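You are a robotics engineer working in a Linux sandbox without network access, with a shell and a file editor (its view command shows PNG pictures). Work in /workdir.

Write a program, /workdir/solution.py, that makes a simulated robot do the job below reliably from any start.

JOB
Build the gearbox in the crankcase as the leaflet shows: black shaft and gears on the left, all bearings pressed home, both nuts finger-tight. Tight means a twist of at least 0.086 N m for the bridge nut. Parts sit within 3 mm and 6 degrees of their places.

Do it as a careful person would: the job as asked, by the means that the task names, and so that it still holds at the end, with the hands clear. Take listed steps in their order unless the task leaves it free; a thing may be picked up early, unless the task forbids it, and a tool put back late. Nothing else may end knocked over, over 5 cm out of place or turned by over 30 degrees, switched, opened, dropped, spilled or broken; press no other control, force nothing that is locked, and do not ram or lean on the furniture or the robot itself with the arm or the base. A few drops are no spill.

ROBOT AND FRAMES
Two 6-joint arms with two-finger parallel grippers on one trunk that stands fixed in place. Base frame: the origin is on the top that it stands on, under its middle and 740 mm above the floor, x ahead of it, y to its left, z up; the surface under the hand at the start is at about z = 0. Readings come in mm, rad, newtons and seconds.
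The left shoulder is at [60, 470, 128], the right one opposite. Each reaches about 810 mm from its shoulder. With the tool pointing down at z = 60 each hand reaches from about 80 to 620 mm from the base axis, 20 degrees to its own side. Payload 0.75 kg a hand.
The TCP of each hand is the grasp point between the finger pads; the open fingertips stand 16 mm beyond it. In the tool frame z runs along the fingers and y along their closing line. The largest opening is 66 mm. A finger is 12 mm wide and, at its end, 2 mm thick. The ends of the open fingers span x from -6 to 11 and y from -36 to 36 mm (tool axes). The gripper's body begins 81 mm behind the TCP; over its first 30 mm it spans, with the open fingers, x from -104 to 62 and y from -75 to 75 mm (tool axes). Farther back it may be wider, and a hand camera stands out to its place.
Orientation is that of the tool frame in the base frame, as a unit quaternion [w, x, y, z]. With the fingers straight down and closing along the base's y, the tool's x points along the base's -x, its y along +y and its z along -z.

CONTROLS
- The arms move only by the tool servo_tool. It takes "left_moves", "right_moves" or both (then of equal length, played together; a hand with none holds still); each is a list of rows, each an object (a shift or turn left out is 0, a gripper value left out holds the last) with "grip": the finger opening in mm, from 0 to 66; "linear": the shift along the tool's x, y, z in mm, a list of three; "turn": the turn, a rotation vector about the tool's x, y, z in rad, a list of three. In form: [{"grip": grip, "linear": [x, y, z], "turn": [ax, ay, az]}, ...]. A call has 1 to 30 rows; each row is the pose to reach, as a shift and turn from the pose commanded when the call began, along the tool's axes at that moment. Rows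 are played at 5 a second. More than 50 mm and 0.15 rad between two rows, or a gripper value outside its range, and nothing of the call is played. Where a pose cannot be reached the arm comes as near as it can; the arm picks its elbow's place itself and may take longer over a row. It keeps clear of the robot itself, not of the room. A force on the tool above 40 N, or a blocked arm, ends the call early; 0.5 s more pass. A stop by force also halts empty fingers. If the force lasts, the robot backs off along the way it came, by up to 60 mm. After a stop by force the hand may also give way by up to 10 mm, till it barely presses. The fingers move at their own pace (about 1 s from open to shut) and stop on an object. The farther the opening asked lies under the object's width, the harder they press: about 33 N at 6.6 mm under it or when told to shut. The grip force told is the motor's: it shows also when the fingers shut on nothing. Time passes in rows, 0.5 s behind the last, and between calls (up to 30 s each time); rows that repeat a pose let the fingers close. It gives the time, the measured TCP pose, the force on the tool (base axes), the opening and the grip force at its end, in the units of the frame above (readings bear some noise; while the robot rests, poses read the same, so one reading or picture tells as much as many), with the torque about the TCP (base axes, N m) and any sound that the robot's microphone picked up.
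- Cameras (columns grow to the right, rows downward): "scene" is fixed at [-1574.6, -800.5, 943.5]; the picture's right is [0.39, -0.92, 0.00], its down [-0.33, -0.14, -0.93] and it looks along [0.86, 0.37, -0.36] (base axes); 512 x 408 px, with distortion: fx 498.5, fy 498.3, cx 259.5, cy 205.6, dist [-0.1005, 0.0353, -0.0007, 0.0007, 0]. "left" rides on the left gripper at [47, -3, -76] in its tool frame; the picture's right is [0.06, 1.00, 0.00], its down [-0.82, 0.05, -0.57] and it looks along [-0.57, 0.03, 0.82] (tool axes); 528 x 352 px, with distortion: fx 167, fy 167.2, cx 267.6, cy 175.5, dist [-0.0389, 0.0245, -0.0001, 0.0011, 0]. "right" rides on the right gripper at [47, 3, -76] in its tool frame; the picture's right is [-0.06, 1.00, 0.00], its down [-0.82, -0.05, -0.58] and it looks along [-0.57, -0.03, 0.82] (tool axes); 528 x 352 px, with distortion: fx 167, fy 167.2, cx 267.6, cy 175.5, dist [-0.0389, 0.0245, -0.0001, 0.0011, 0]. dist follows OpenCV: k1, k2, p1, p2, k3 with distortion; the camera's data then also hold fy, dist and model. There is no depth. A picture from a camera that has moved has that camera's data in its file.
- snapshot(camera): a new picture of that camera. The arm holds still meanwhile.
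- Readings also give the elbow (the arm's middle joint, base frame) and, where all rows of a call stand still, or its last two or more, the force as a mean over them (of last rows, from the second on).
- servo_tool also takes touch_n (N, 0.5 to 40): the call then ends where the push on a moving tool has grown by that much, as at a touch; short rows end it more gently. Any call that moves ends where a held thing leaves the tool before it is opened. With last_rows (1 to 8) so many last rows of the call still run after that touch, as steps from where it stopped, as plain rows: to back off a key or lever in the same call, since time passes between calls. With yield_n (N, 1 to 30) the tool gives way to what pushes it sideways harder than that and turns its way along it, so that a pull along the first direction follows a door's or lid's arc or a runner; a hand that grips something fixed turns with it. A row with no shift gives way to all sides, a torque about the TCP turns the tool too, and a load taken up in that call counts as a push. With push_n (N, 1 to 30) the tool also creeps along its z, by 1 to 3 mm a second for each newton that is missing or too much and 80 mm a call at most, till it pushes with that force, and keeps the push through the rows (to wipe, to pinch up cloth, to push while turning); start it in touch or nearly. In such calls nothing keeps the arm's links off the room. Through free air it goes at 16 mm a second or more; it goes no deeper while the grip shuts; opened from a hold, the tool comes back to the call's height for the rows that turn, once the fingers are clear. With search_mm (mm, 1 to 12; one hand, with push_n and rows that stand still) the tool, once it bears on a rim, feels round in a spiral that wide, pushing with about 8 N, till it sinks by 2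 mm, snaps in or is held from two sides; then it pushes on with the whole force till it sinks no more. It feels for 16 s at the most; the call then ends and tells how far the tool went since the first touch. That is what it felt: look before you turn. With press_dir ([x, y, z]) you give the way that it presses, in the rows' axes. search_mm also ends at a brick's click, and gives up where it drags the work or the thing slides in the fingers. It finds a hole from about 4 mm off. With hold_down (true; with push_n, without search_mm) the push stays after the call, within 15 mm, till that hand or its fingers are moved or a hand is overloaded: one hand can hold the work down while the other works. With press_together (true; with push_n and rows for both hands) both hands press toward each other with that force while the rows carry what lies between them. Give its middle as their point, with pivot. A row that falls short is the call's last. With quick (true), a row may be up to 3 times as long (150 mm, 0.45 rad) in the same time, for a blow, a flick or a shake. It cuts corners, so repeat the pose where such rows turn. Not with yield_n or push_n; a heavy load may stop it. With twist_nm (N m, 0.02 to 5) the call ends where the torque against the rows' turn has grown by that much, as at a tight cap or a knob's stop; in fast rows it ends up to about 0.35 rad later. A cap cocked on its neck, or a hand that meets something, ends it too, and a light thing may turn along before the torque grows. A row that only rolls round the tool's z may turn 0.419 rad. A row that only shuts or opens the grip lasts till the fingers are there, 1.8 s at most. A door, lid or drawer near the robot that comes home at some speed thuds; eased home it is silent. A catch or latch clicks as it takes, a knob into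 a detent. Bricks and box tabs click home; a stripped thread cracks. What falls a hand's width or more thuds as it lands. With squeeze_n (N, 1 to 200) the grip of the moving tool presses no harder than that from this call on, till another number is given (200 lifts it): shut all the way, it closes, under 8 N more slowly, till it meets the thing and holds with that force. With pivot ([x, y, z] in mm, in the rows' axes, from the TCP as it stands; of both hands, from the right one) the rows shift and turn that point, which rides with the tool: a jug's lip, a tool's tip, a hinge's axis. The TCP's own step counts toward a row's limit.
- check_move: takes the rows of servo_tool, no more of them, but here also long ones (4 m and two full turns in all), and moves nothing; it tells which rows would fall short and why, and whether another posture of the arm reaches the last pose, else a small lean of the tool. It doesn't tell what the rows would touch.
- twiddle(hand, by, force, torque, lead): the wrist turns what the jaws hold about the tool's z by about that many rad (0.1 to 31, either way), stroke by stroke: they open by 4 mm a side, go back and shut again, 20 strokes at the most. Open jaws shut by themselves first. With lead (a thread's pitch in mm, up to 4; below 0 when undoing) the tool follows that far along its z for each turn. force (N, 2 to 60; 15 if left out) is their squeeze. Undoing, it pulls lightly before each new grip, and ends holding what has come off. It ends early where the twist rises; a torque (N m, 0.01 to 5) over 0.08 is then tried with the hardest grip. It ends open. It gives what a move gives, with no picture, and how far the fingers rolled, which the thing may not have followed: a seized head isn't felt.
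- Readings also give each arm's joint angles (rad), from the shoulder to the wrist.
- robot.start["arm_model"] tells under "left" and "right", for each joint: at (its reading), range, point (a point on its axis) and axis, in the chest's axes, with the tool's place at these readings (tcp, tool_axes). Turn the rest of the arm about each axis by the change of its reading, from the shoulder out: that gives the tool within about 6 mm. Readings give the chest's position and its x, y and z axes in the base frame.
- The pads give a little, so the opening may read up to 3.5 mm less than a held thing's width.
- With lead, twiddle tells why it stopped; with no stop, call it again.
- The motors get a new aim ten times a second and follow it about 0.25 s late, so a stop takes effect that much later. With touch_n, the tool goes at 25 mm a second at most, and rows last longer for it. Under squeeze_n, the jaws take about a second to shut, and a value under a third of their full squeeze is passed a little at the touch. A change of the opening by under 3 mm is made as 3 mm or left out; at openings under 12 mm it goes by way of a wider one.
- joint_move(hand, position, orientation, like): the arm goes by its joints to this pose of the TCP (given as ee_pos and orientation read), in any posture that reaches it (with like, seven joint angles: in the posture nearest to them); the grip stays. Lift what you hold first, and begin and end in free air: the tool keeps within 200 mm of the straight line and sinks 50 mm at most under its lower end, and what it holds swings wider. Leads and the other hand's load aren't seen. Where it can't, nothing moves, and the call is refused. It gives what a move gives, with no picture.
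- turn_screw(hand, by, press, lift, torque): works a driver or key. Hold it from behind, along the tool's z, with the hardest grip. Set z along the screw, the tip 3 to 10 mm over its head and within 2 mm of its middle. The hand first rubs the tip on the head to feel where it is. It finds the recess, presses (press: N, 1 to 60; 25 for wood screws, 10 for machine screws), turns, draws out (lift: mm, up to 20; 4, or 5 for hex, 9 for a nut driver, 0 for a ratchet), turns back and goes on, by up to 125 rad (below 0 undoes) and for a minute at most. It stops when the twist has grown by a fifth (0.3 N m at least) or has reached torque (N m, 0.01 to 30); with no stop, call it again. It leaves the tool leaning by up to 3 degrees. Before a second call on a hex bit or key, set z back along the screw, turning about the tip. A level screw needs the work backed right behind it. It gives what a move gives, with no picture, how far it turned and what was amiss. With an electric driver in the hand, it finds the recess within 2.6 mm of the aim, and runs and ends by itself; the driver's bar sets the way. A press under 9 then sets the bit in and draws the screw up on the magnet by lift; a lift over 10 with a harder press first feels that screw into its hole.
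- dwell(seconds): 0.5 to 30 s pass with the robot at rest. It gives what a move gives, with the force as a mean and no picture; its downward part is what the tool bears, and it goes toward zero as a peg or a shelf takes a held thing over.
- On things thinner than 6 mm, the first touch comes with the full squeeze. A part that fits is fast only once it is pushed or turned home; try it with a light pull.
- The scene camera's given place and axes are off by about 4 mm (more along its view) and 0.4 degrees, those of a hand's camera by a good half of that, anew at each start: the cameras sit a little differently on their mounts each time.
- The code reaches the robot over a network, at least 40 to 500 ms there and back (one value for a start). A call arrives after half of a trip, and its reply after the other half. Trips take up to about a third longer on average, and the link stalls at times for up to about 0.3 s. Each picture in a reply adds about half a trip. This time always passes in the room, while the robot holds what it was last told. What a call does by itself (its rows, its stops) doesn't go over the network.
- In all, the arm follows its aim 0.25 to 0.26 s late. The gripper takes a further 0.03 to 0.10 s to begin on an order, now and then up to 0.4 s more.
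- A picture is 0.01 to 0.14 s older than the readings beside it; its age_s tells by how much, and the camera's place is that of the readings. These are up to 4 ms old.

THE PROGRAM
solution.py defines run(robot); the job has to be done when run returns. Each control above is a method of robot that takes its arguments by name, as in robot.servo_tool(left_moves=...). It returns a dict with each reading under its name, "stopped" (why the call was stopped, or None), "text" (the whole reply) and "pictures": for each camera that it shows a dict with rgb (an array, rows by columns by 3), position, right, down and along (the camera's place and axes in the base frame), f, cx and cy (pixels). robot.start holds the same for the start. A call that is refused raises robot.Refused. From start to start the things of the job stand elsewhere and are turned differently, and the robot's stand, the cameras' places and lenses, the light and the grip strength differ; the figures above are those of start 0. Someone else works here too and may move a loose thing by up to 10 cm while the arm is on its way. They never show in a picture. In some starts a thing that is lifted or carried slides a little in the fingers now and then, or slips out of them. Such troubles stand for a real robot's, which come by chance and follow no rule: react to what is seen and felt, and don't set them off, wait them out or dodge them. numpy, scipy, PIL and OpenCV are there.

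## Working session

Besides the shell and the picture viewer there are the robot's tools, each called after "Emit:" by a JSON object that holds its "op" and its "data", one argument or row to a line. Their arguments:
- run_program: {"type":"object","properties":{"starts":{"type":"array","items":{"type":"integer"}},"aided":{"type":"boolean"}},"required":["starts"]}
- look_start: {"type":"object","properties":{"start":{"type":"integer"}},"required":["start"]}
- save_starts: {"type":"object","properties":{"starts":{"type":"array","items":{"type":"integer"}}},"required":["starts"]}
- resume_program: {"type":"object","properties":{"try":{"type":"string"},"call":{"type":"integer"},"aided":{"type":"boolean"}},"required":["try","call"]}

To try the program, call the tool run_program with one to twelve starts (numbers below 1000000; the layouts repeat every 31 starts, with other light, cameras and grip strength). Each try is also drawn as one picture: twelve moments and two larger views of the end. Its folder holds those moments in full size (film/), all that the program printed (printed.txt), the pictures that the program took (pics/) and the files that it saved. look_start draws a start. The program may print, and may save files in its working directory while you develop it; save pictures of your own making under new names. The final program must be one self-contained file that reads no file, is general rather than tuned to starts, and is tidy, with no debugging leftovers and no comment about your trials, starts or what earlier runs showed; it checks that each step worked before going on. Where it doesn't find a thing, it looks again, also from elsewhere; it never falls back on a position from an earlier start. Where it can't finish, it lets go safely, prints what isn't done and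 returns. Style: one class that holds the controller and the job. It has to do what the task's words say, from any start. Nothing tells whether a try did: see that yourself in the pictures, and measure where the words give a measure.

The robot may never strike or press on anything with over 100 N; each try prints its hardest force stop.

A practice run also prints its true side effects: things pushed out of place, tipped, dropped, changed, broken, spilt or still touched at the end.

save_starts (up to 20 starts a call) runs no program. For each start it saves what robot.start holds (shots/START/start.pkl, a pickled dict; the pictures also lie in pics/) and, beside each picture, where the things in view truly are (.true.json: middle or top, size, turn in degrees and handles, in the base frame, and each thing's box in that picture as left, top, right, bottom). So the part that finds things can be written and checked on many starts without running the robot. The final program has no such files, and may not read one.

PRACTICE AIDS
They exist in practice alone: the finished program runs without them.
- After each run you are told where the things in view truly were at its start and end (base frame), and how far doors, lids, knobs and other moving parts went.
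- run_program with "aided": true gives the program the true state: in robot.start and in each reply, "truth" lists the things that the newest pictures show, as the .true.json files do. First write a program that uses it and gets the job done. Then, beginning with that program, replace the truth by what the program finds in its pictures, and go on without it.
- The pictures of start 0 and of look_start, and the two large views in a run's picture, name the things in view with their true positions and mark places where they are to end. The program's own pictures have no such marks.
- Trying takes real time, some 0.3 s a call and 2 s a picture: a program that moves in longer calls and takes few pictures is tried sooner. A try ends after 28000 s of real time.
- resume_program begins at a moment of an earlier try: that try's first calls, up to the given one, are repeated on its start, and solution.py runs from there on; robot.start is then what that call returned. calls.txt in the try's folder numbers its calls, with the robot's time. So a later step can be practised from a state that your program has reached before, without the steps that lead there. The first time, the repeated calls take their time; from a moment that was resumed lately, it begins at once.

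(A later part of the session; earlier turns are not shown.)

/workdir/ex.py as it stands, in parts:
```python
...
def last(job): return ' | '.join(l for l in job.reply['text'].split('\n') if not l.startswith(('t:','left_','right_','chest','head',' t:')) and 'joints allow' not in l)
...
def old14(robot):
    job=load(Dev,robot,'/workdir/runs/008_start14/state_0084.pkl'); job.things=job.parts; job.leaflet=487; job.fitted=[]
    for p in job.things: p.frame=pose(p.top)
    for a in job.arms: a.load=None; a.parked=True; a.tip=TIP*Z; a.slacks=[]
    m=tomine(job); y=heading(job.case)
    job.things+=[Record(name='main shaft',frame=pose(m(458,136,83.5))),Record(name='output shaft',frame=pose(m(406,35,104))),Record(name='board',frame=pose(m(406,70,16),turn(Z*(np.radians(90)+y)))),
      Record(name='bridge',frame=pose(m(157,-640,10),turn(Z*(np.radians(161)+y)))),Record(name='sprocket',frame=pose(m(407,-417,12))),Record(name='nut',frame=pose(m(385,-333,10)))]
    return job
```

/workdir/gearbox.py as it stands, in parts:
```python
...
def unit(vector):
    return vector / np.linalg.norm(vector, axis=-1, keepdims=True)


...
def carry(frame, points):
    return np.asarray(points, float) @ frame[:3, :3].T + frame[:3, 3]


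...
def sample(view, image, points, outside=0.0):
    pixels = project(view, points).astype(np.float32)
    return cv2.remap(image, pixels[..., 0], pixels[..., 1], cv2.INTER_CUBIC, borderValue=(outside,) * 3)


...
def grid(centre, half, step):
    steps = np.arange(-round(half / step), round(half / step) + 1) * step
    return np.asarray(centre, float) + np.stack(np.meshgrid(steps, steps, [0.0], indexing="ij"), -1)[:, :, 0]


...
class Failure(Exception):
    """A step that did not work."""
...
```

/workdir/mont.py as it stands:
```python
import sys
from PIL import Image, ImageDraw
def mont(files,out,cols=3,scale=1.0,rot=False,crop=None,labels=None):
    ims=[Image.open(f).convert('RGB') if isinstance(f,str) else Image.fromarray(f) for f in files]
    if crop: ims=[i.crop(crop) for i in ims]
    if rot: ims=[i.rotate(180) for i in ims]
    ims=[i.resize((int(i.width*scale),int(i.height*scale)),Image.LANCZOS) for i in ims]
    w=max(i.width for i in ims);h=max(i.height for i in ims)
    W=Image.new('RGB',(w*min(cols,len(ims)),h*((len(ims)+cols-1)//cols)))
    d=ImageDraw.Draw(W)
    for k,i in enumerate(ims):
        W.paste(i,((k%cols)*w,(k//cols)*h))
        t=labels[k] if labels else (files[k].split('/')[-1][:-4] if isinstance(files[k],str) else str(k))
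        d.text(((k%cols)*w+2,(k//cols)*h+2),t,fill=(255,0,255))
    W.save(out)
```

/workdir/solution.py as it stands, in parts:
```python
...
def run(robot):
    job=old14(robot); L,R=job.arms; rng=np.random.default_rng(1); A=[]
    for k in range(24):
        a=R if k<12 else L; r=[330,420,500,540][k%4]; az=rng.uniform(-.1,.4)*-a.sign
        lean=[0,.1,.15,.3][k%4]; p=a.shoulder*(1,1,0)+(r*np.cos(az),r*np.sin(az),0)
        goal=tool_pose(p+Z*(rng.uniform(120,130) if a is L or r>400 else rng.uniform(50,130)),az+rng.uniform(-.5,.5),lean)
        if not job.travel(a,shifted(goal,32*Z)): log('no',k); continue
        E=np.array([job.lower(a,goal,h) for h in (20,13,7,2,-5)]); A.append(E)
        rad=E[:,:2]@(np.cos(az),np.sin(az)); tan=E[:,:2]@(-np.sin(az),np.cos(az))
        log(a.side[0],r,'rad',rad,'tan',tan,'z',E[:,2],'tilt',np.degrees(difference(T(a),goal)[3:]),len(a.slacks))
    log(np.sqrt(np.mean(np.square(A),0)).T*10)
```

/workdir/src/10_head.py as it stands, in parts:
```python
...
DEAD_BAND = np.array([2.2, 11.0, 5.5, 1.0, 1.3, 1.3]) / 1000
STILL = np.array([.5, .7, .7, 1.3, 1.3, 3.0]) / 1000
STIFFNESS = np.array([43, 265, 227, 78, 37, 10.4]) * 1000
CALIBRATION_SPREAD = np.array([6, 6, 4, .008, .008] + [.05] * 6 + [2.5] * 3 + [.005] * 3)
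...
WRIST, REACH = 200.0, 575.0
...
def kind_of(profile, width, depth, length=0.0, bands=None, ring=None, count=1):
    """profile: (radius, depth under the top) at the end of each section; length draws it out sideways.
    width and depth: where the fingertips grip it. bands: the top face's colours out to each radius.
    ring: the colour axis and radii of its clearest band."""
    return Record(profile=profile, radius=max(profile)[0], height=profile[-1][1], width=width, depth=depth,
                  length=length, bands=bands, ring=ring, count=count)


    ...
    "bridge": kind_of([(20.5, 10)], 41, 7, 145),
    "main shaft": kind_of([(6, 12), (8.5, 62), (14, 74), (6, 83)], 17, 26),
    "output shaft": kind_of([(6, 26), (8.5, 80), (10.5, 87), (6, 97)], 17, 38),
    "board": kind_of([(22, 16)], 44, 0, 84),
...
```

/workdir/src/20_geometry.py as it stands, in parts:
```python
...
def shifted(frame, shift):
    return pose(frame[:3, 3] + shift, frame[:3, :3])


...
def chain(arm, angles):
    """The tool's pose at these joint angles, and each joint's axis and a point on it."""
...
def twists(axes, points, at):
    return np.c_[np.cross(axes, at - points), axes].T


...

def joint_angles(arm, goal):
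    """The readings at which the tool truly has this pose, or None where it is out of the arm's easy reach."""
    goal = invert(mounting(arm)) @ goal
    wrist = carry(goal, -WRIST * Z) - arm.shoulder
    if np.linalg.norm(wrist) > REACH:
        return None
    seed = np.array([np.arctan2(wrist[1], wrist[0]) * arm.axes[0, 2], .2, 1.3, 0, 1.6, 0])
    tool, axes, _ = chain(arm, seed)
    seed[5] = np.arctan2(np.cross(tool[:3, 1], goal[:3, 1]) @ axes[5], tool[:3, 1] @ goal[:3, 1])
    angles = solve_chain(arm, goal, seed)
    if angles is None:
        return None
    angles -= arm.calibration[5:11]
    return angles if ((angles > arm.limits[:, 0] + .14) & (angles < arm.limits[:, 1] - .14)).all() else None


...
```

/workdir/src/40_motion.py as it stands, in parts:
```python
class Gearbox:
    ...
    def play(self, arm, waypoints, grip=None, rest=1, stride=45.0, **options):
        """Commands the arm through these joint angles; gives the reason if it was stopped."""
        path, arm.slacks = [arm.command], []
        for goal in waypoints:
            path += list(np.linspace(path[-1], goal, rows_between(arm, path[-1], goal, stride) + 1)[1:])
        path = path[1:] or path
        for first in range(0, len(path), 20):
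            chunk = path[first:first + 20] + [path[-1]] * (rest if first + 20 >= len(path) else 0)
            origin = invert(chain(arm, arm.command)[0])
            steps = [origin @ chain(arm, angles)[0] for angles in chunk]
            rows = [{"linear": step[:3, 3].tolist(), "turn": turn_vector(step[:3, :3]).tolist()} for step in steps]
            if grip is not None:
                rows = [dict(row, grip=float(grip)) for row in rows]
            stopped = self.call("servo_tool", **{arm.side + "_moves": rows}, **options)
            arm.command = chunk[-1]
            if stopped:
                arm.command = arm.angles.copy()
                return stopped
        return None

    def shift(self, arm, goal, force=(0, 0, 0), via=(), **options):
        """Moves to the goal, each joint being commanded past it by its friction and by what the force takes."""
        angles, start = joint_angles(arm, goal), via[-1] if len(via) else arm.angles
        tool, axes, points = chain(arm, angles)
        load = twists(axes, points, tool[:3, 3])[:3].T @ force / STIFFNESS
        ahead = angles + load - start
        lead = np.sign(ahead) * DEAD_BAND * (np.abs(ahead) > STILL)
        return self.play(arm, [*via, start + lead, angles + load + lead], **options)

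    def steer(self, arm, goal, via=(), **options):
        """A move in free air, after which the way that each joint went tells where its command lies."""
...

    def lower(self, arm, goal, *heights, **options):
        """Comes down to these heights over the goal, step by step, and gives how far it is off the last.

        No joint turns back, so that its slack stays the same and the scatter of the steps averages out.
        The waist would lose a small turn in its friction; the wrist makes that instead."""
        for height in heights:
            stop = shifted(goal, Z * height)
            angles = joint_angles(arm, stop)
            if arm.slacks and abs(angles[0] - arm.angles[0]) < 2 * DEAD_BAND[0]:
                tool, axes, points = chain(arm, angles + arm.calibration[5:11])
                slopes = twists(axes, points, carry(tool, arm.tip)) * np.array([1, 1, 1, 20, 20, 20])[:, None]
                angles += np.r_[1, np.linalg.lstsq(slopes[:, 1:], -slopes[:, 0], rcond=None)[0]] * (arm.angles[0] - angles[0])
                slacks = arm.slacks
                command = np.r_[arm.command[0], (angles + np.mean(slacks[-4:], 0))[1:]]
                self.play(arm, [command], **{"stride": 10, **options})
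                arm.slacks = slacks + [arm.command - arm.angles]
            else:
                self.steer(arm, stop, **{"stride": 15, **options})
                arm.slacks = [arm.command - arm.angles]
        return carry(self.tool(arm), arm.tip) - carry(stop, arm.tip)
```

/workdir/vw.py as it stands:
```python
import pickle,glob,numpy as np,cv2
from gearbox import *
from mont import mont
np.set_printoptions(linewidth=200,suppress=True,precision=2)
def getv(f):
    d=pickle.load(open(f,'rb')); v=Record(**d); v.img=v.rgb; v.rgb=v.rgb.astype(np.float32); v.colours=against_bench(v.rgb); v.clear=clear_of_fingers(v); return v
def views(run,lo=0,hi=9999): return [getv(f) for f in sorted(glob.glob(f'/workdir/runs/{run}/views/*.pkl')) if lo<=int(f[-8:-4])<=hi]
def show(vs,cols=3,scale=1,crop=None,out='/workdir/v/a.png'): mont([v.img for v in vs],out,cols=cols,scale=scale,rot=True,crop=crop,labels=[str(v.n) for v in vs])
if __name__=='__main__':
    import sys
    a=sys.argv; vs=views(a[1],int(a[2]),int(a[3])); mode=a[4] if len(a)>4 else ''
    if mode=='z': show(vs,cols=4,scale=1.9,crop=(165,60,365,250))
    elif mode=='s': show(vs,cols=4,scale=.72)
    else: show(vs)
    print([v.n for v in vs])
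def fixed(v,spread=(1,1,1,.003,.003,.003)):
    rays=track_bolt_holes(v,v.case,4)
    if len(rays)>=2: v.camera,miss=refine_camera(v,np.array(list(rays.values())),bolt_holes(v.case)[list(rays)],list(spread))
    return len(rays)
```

View /workdir/v/b.png

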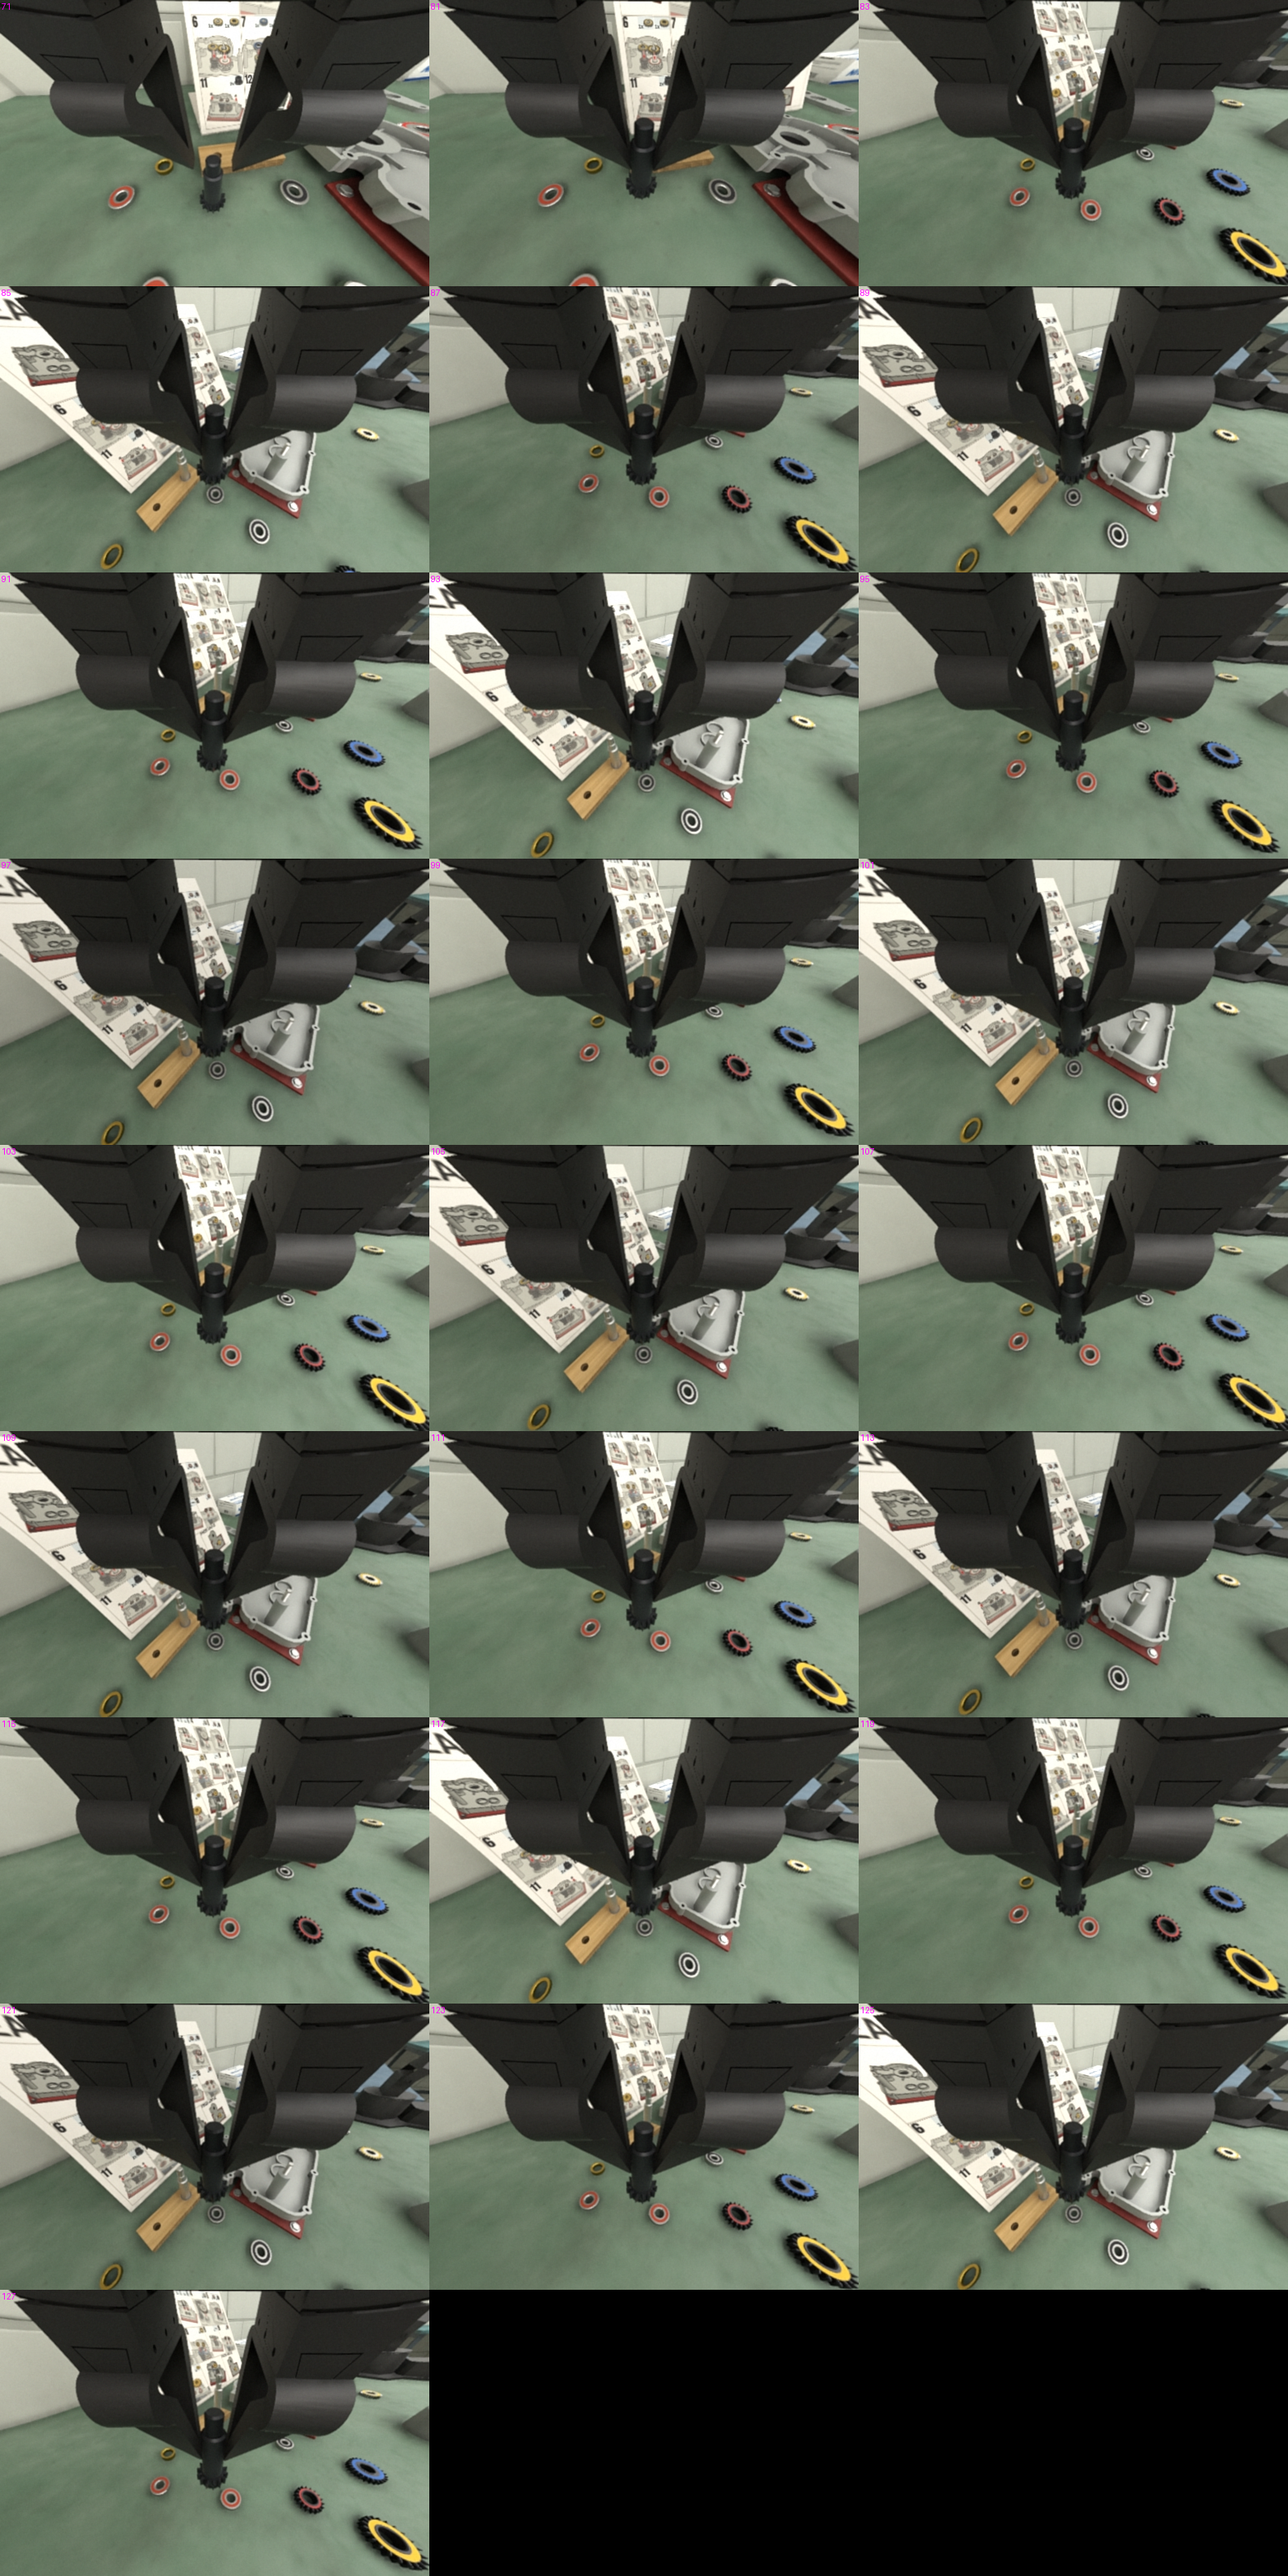

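View /workdir/v/a.png

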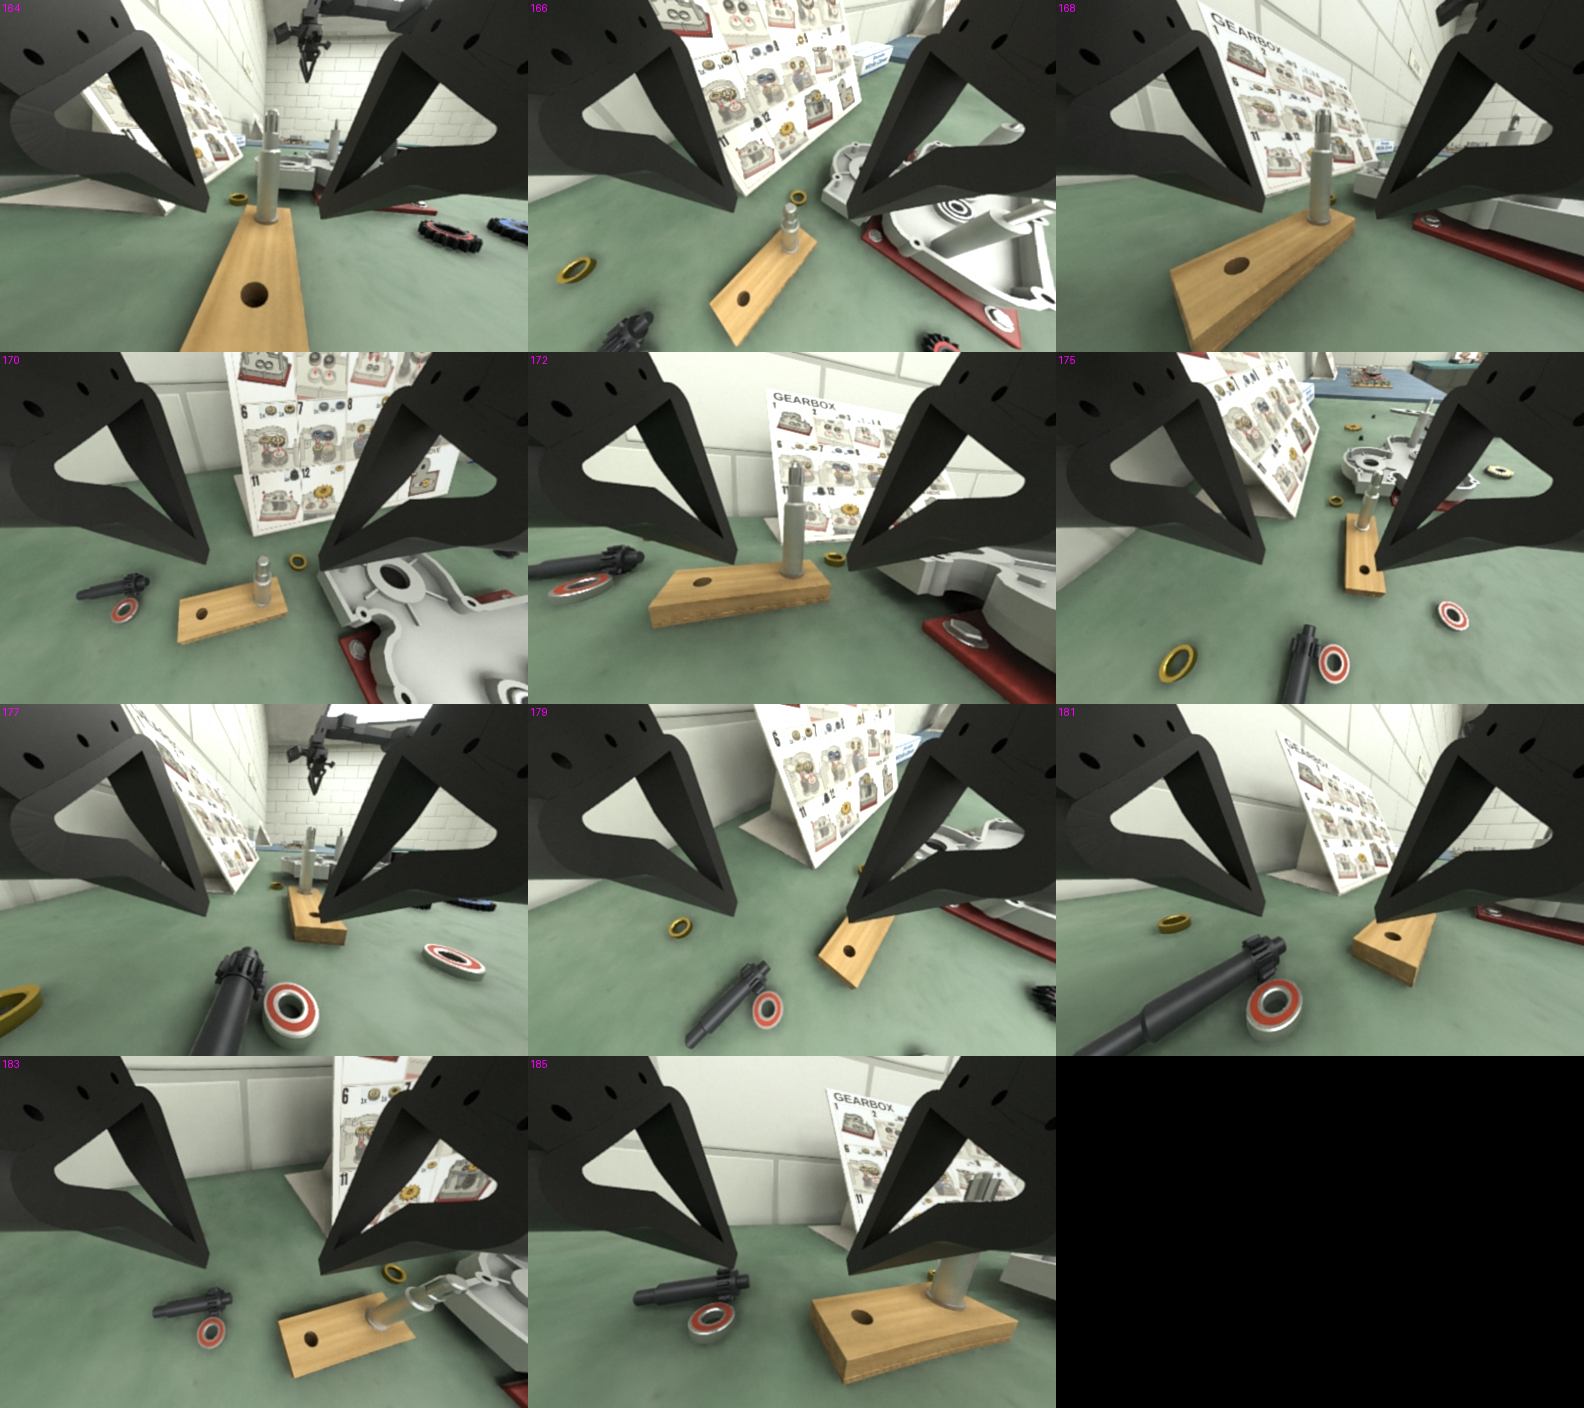

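```bash
cd /workdir; cat > an12.py <<'E'
from vw import *
vs={v.n:v for v in views('023_start14',164,185)}
case=vs[164].case; m=lambda x,y,z:carry(case,(x-276.2,y+150.1,z))
print([ (t['name'],t['centre'],t.get('tilt'),t.get('yaw'),t.get('size')) for t in vs[181].truth if 'shaft' in t['name']])
ims=[]
def rect(v,base,axis,L,S=7):
    side=unit(np.cross(axis,base+axis*L/2-v.camera[:3,3]))
    h=np.arange(L+8,-8,-1/S); w=np.arange(-18,18,1/S)
    P=base+h[:,None,None]*axis+w[None,:,None]*side
    im=sample(v,v.rgb,P).clip(0,255); im=(255*(im/255)**.7).astype(np.uint8).copy()
    for k in range(0,int(L)+5,5):
        y=int((L+8-k)*S); cv2.line(im,(0,y),(14 if k%10==0 else 7,y),(255,0,255),1)
        if k%10==0: cv2.putText(im,str(k),(15,y+4),0,.35,(255,0,255))
    for x in (-15,-10,-5,0,5,10,15): cv2.line(im,(int((x+18)*S),0),(int((x+18)*S),10),(255,0,255),1)
    return im
for n in (164,168,172): ims.append(rect(vs[n],m(406,35,0),Z,105))
cv2.imwrite('v/a.png',np.hstack(ims)[...,::-1])
# lying shaft top-down
ims=[]
for n in (179,181,183,185):
    v=vs[n]; P=grid(m(450,180,10),60,1/3.); ims.append((255*(sample(v,v.rgb,P).clip(0,255)/255)**.6).astype(np.uint8))
cv2.imwrite('v/b.png',np.hstack(ims)[...,::-1])
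E
python3 an12.py
```

```text
[('main shaft', [465.0, 212.0, 12.0], 97, 170.0, [28.0, 27.0, 83.0]), ('output shaft', [406.0, 35.0, 56.0], 0, -90.0, [21.0, 21.0, 97.0]), ('shaft board', [406.0, 70.0, 8.0], 0, -90.0, [120.0, 44.0, 16.0])]
```

View /workdir/v/a.png

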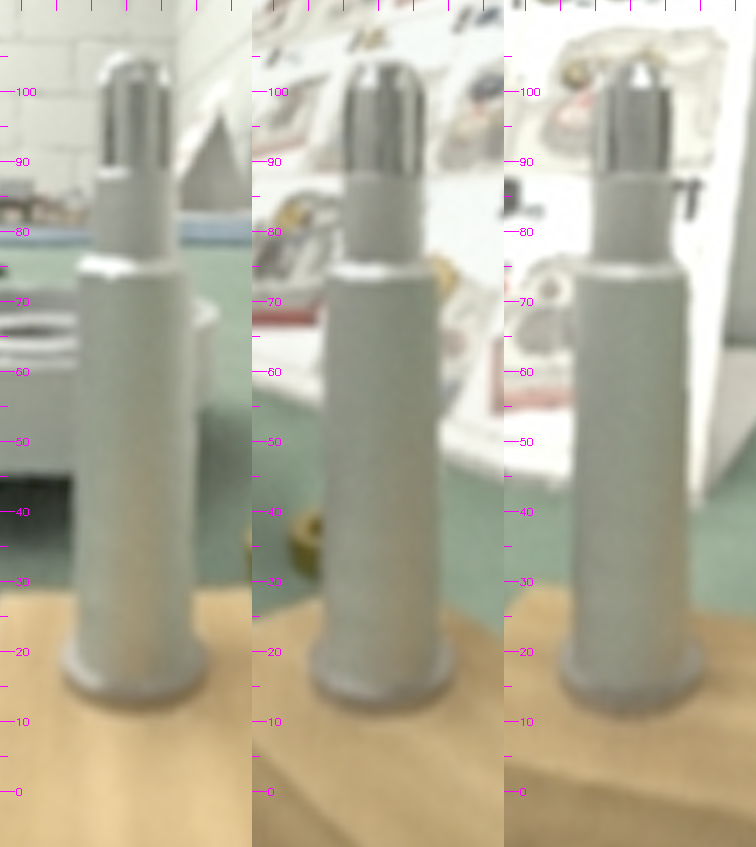

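View /workdir/v/b.png

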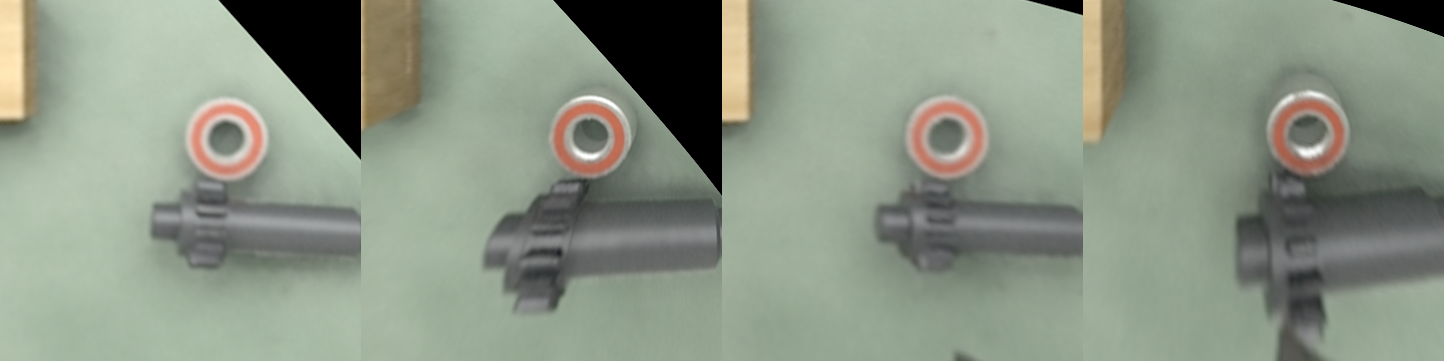

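```bash
cd /workdir; python3 - <<'E'
import re
s=open('src/10_head.py').read()
s=s.replace('''kind_of([(6, 12), (8.5, 62), (14, 74), (6, 83)], 17, 26)''','''kind_of([(6, 15), (8.5, 59.5), (14, 71.5), (10.5, 74.5), (6, 83)], 17, 28)''')
s=s.replace('''kind_of([(6, 26), (8.5, 80), (10.5, 87), (6, 97)], 17, 38)''','''kind_of([(6, 29), (8.5, 85.5), (10.5, 88.5), (6, 97)], 17, 42)''')
s=s.replace('''STIFFNESS =''','''REVERSAL = .003
STIFFNESS =''',1)
open('src/10_head.py','w').write(s)
s=open('src/40_motion.py').read()
a=s.index('    def lower(')
s=s[:a]+'''    def lower(self, arm, goal, *heights, **options):
        """Comes down to these heights over the goal, step by step, and gives how far it is off the last.

        The joints keep their ways, so that their slack stays the same and the scatter of the steps averages out.
        The waist would lose a small turn in its friction; the wrist makes that instead."""
        for height in heights:
            stop = shifted(goal, Z * height)
            angles, start, steps = self.reach(arm, stop), arm.angles, arm.steps
            if steps and abs(angles[0] - start[0]) < 2 * DEAD_BAND[0]:
                tool, axes, points = chain(arm, angles + arm.calibration[5:11])
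                slopes = twists(axes, points, carry(tool, arm.tip)) * np.array([1, 1, 1, 20, 20, 20])[:, None]
                angles += np.r_[1, np.linalg.lstsq(slopes[:, 1:], -slopes[:, 0], rcond=None)[0]] * (start[0] - angles[0])
                ways = np.where(np.abs(angles - start) > REVERSAL, np.sign(angles - start), arm.ways)
                self.play(arm, [np.r_[arm.command[0], (angles + ways * DEAD_BAND)[1:]]], **{"stride": 10, **options})
                going = (arm.angles - start) * ways > 2 * STILL
                arm.ways, arm.steps = ways * (going | (DEAD_BAND > REVERSAL)), min(steps + 1, 4)
                error = arm.angles + arm.ways * DEAD_BAND - arm.command
                arm.command = arm.command + error / arm.steps * (going | (DEAD_BAND < DEAD_BAND[0]))
            else:
                self.steer(arm, stop, **{"stride": 15, **options})
                arm.ways, arm.steps = np.sign(arm.angles - start) * (np.abs(arm.angles - start) > 2 * STILL), 1
        return carry(self.tool(arm), arm.tip) - carry(stop, arm.tip)
'''
s=s.replace('path, arm.slacks = [arm.command], []','path, arm.steps = [arm.command], 0')
s=s.replace('''angles, start = joint_angles(arm, goal), via[-1]''','''angles, start = self.reach(arm, goal), via[-1]''')
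s=s.replace('''    def shift(self''','''    def reach(self, arm, goal):
        angles = joint_angles(arm, goal, 15)
        if angles is None:
            raise Failure(f"the {arm.side} arm is at the end of its reach")
        return angles

    def shift(self''')
open('src/40_motion.py','w').write(s)
s=open('src/20_geometry.py').read()
s=s.replace('def joint_angles(arm, goal):','def joint_angles(arm, goal, stretch=0.0):')
s=s.replace('if np.linalg.norm(wrist) > REACH:','if np.linalg.norm(wrist) > REACH + stretch:')
s=s.replace('''    return angles if ((angles > arm.limits[:, 0] + .14) & (angles < arm.limits[:, 1] - .14)).all() else None''','''    room = np.minimum(angles - arm.limits[:, 0], arm.limits[:, 1] - angles)
    return angles if room.min() > .14 - stretch / 150 else None''')
open('src/20_geometry.py','w').write(s)
E
sed -i 's/a.slacks=\[\]/a.steps=0/' ex.py; sed -i 's/len(a.slacks)/a.steps/' solution.py; python3 build.py
```

```text
(no output)
```

Emit:
{"op": "resume_program", "data": {
  "try": "008_start14",
  "call": 84,
  "aided": true
}}

```text
start 14: the program ran to its end; ended at 438 s after 145 calls; force stops 0; side effects: none; picture: runs/028_start14/film.png
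truly, at the start (base frame, mm): main shaft middle [458.0, 136.0, 42.0], turned -152.0 degrees; output shaft middle [406.0, 35.0, 56.0], turned -90.0 degrees; white ringed silver gear middle [91.0, -311.0, 6.0], turned -103.0 degrees; red ringed black gear middle [244.0, 16.0, 6.0], turned -74.0 degrees; red ringed silver gear middle [297.0, -295.0, 6.0], turned 49.0 degrees; yellow ringed black gear middle [156.0, 198.0, 6.0], turned 27.0 degrees; yellow ringed silver gear middle [89.0, -182.0, 6.0], turned -163.0 degrees; blue ringed black gear middle [163.0, -2.0, 6.0], turned -61.0 degrees; blue ringed silver gear middle [190.0, -354.0, 6.0], turned 34.0 degrees; brass spacer middle [445.0, -29.0, 4.0], turned -43.0 degrees; bearing bridge middle [157.0, -640.0, 5.0], turned 161.0 degrees; front sprocket middle [407.0, -417.0, 6.0], turned -122.0 degrees; large bearing middle [333.0, -19.0, 5.0], turned -83.0 degrees; large bearing middle [283.0, 83.0, 5.0], turned 22.0 degrees; small bearing middle [313.0, 141.0, 4.0], turned -81.0 degrees; bridge nut middle [385.0, -333.0, 5.0], turned 109.0 degrees
truly, at the end (base frame, mm): main shaft middle [458.0, 136.0, 42.0], turned -152.0 degrees; output shaft middle [406.0, 35.0, 56.0], turned -90.0 degrees; white ringed silver gear middle [91.0, -311.0, 6.0], turned -103.0 degrees; red ringed black gear middle [244.0, 16.0, 6.0], turned -74.0 degrees; red ringed silver gear middle [297.0, -295.0, 6.0], turned 49.0 degrees; yellow ringed silver gear middle [89.0, -182.0, 6.0], turned -163.0 degrees; blue ringed silver gear middle [190.0, -354.0, 6.0], turned 34.0 degrees; brass spacer middle [445.0, -29.0, 4.0], turned -43.0 degrees; bearing bridge middle [157.0, -640.0, 5.0], turned 161.0 degrees; front sprocket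 middle [407.0, -417.0, 6.0], turned -122.0 degrees; large bearing middle [333.0, -19.0, 5.0], turned -83.0 degrees; large bearing middle [283.0, 83.0, 5.0], turned 22.0 degrees; small bearing middle [313.0, 141.0, 4.0], turned -81.0 degrees; bridge nut middle [385.0, -333.0, 5.0], turned 109.0 degrees; small bearing middle [436.0, 196.0, 4.0], turned 170.0 degrees; bridge nut middle [326.0, -561.0, 5.0], turned 166.0 degrees
```

```bash
cd /workdir; cat runs/028_start14/log.txt | cut -c1-200
```

```text
r 330 rad [-0.5 -0.4 -0.   0.2  1.1] tan [0.3 0.4 0.6 0.9 0.3] z [-0.4  0.4  0.3 -0.5 -0.3] tilt [-0.3 -0.3  0.1] 4
r 420 rad [ 0.2  0.6 -0.2  0.  -0.1] tan [-1.1 -1.1 -0.   0.5  0.2] z [ 1.6  0.3 -0.1  0.5  0.2] tilt [ 0.5  0.  -0.1] 4
r 500 rad [ 0.1  0.1 -0.   0.2  0.3] tan [ 2.1 -0.6 -0.6 -0.6  0.2] z [-0.8 -1.3  1.7  2.1  1.1] tilt [ 0.5  0.3 -0. ] 4
r 540 rad [-1.   0.6  0.8 -0.5  0.1] tan [ 4.5 -0.7 -0.6 -0.9  0.9] z [-0.9 -5.5 -3.  -1.1  1.9] tilt [ 0.2 -0.3  0.1] 4
r 330 rad [-0.5  0.7 -0.2  0.2  0.5] tan [ 0.1  0.2 -0.1 -0.4 -0.1] z [-1.7 -0.4  0.1  0.7  0.4] tilt [-0.4 -0.1 -0.1] 4
r 420 rad [0.4 0.3 0.  0.3 0.3] tan [ 0.3 -0.7 -0.8  0.1  0. ] z [ 0.9  0.2  0.1 -0.  -0. ] tilt [ 0.3 -0.1 -0.1] 4
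r 500 rad [ 0.8 -0.5  0.8  0.   0.2] tan [ 1.3  1.3  1.2  0.2 -0.9] z [ 0.5  0.1  0.1 -0.9  1.3] tilt [-0.3  0.1 -0.1] 2
r 540 rad [0.8 0.1 0.5 0.3 0.3] tan [-0.6  1.6  1.3 -0.5 -0.5] z [1.4 0.4 1.4 1.  0.2] tilt [-0.1 -0.2 -0.2] 4
r 330 rad [0.  0.6 0.3 0.4 0.7] tan [-0.8 -0.8  0.5  0.5  0.2] z [ 0.4 -0.   0.2 -0.2  0.8] tilt [ 0.  -0.   0.2] 3
r 420 rad [-0.3  0.   0.7  0.6 -0.1] tan [ 1.2  1.5 -0.1 -0.  -0.2] z [ 1.3 -0.2  0.3 -0.5 -0. ] tilt [-0.3  0.3 -0.2] 4
r 500 rad [ 0.3 -0.7  0.4  0.5  0.4] tan [-2.8  0.6  0.5  0.8  0.5] z [ 2.  -0.3 -0.7 -0.1 -0.5] tilt [-0.1 -0.2  0.1] 4
r 540 rad [-0.6  0.5  0.8  0.4 -0. ] tan [-0.4 -0.6 -0.4 -0.7 -0.7] z [ 1.8 -0.1 -0.2 -0.1  0.8] tilt [ 0.1  0.  -0.1] 4
l 330 rad [ 0.4  0.4 -0.1  0.   0.1] tan [-0.5 -0.2 -0.3 -0.2 -0.2] z [-0.6  0.8 -0.2  0.3  0. ] tilt [-0.1 -0.  -0.1] 4
l 420 rad [-0.2 -0.3  0.2  0.1 -0.1] tan [ 0.  -0.1 -0.2 -0.7 -0.8] z [ 0.5 -0.2 -0.2  0.3  0.1] tilt [-0.  -0.2  0. ] 4
l 500 rad [-0.   0.4  0.5 -0.2 -0.2] tan [ 2.5  0.6  0.4 -0.1 -0.1] z [ 0.3  0.4 -0.5 -0.5  0.3] tilt [ 0.1 -0.1  0.1] 4
l 540 rad [-0.4  0.4  0.3  0.  -0.2] tan [ 0.2 -0.8 -0.6  0.6  0.5] z [-0.7 -0.7  0.8  0.2  0.3] tilt [ 0.2 -0.1 -0.1] 4
l 330 rad [ 0.1 -0.3 -0.5 -0.4 -0.6] tan [-0.4 -0.2  0.6 -0.1  0.1] z [-0.8  0.1  0.3 -0.1 -0.2] tilt [-0.2 -0.  -0.2] 4
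l 420 rad [0.1 0.  0.2 0.6 0.5] tan [ 1.5  0.7 -0.6 -0.5 -0.5] z [ 1.5 -0.5  0.4  0.3  0.1] tilt [-0.2 -0.2 -0. ] 4
l 500 rad [ 0.6 -0.3  0.5 -0.  -0.2] tan [-2.3 -0.9  0.7 -0.5 -0.7] z [ 0.3 -0.3  0.2  0.3 -1.6] tilt [-0.3  0.3 -0.1] 4
l 540 rad [ 0.7 -0.8  0.3  0.3 -0.9] tan [ 1.6 -0.3 -0.2 -0.   0.2] z [ 1.3 -2.6  0.5  1.1  0.5] tilt [-0.5  0.2 -0. ] 4
l 330 rad [-0.1 -0.7  0.4  0.5  0.1] tan [ 1.  -0.3 -0.4 -0.1 -0. ] z [-0.6 -0.7 -0.2  0.5  0.1] tilt [-0.2  0.   0.1] 4
l 420 rad [ 0.2  0.  -0.1  0.2  0.2] tan [ 0.7 -0.9 -0.6 -0.4 -0.3] z [ 0.4  0.   0.3 -1.9 -0.1] tilt [0.1 0.1 0. ] 4
l 500 rad [ 0.8 -0.3  0.1 -0.4 -0.4] tan [-1.3  0.4  0.5  0.7  0.6] z [0.5 0.7 0.1 1.1 1. ] tilt [ 0.2 -0.1  0. ] 4
l 540 rad [ 1.5  0.3 -0.2  0.3  0.1] tan [2.  0.3 0.3 0.4 0.5] z [ 1.8  0.1 -0.8 -0.4 -0.9] tilt [-0.2  0.2 -0.1] 4
[[ 7.   5.2  4.2  3.3  3.9]
 [15.5  7.3  6.   5.   4.9]
 [11.  13.2  8.3  8.1  7.4]]
```

```bash
cd /workdir; ls runs | tail -2; grep -n "def " src/40_motion.py; cat runs/023_start14/log.txt | cut -c1-200 | head -60; ls runs/023_start14
```

```text
027_start14
028_start14
4:    def __init__(self, robot):
16:    def new_arm(self, side):
24:    def note(self, reply):
35:    def call(self, control, **arguments):
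40:    def play(self, arm, waypoints, grip=None, rest=1, stride=45.0, **options):
60:    def reach(self, arm, goal):
66:    def shift(self, arm, goal, force=(0, 0, 0), via=(), **options):
75:    def steer(self, arm, goal, via=(), **options):
87:    def lower(self, arm, goal, *heights, **options):
84 TAKE right large bearing [283.  83.  10.] yaw 1.05 lean 0.30
86 located large bearing [ 0.1  0.5 -0.1]
99 held [ 1.  -1.1  9.9] [ 1.2 -0.2 10.1] [-0.5  0.1 -0. ]
fix [ 0. -0. -0.]
102 True [0.4 0.2 1.5] -> [ 0.5  0.1 -2.5] [ 0.  -0.4  7. ]
after [0.9 0.6 5. ] [1.3 9.7] [([333.0, -19.0, 5.0], 0, [0.0, 10.0], -83.0), ([276.0, -170.0, 39.0], 9, [31.0, 47.0], -98.0)]
109 press 6 [ 0.7 -2.7 11.3] [-0.2 -0.2 -0.8] [ 0.1 -0.   0.2] heard: snap
110 off [-0.5 -0.1 -3.5] [-1.4 -1.1  5.2]
pressed (array([ 0.4, -0.5,  1. ]), array([0.5, 0.6])) [([333.0, -19.0, 5.0], 0, [0.0, 10.0], -83.0), ([276.0, -171.0, 35.0], 0, [30.0, 40.0], -98.0)]
111 TAKE left large bearing [334.2 -18.6  10. ] yaw -1.31 lean 0.70
114 located large bearing [ 1.2 -1.1 -0. ]
122 held [ 1.5  3.  12. ] [ 0.8  0.5 11.1] [-0.1  0.3 -0. ]
125 TAKE right large bearing [122.7 -91.3  10. ] yaw 1.58 lean 0.15
129 located large bearing [ 0.2  1.6 -0.1]
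140 held [ 2.7 -0.2 11. ] [ 3.2 -0.2 11.4] [ 0.5  0.1 -0. ]
fix [ 0.1 -0.1 -0.3]
147 False [-0.8  0.7  2.5] -> [ 1.2  0.2 -2.8] [-2.4 -3.   5.7]
after [ 0.3 -0.9  5.7] [ 1.6 -9.9] [([276.0, -130.0, 39.0], 11, [30.0, 48.0], -128.0), ([276.0, -171.0, 35.0], 0, [30.0, 40.0], -98.0)]
155 press 6 [-2.6 -1.2 21.2] [0.2 0.7 4. ] [ 0.6 -0.3 -0.1] 
156 press 12 [-1.7 -0.5 29.4] [0.1 0.7 4. ] [ 0.6 -0.4 -0.1] 
157 STOPPED servo_tool stopped in row 12 (right hand): the force on the tool passed its limit at 68 N (the readings are from after the stop); the commanded pose is now the measured one
157 press 18 [-1.4 -3.1  2.2] [-1.4 -2.2 -1.1] [-0.3 -0.1  0.4] heard: snap | stops so far: 1, the hardest at 68 N | stopped in row 12 (right hand): the force on the tool passed its limit at 68 N (the
158 off [-0.3  0.9 -3.9] [ 0.  -0.8  4.8]
pressed (array([0.1, 0.2, 1.4]), array([-0.4,  0.2])) [([276.0, -129.0, 35.0], 0, [30.0, 40.0], -127.0), ([276.0, -171.0, 35.0], 0, [30.0, 40.0], -98.0)]
160 STATE  t=354
calls.txt
film
film.png
log.txt
pics
printed.txt
solution.py
state_0160.pkl
texts.txt
views
```

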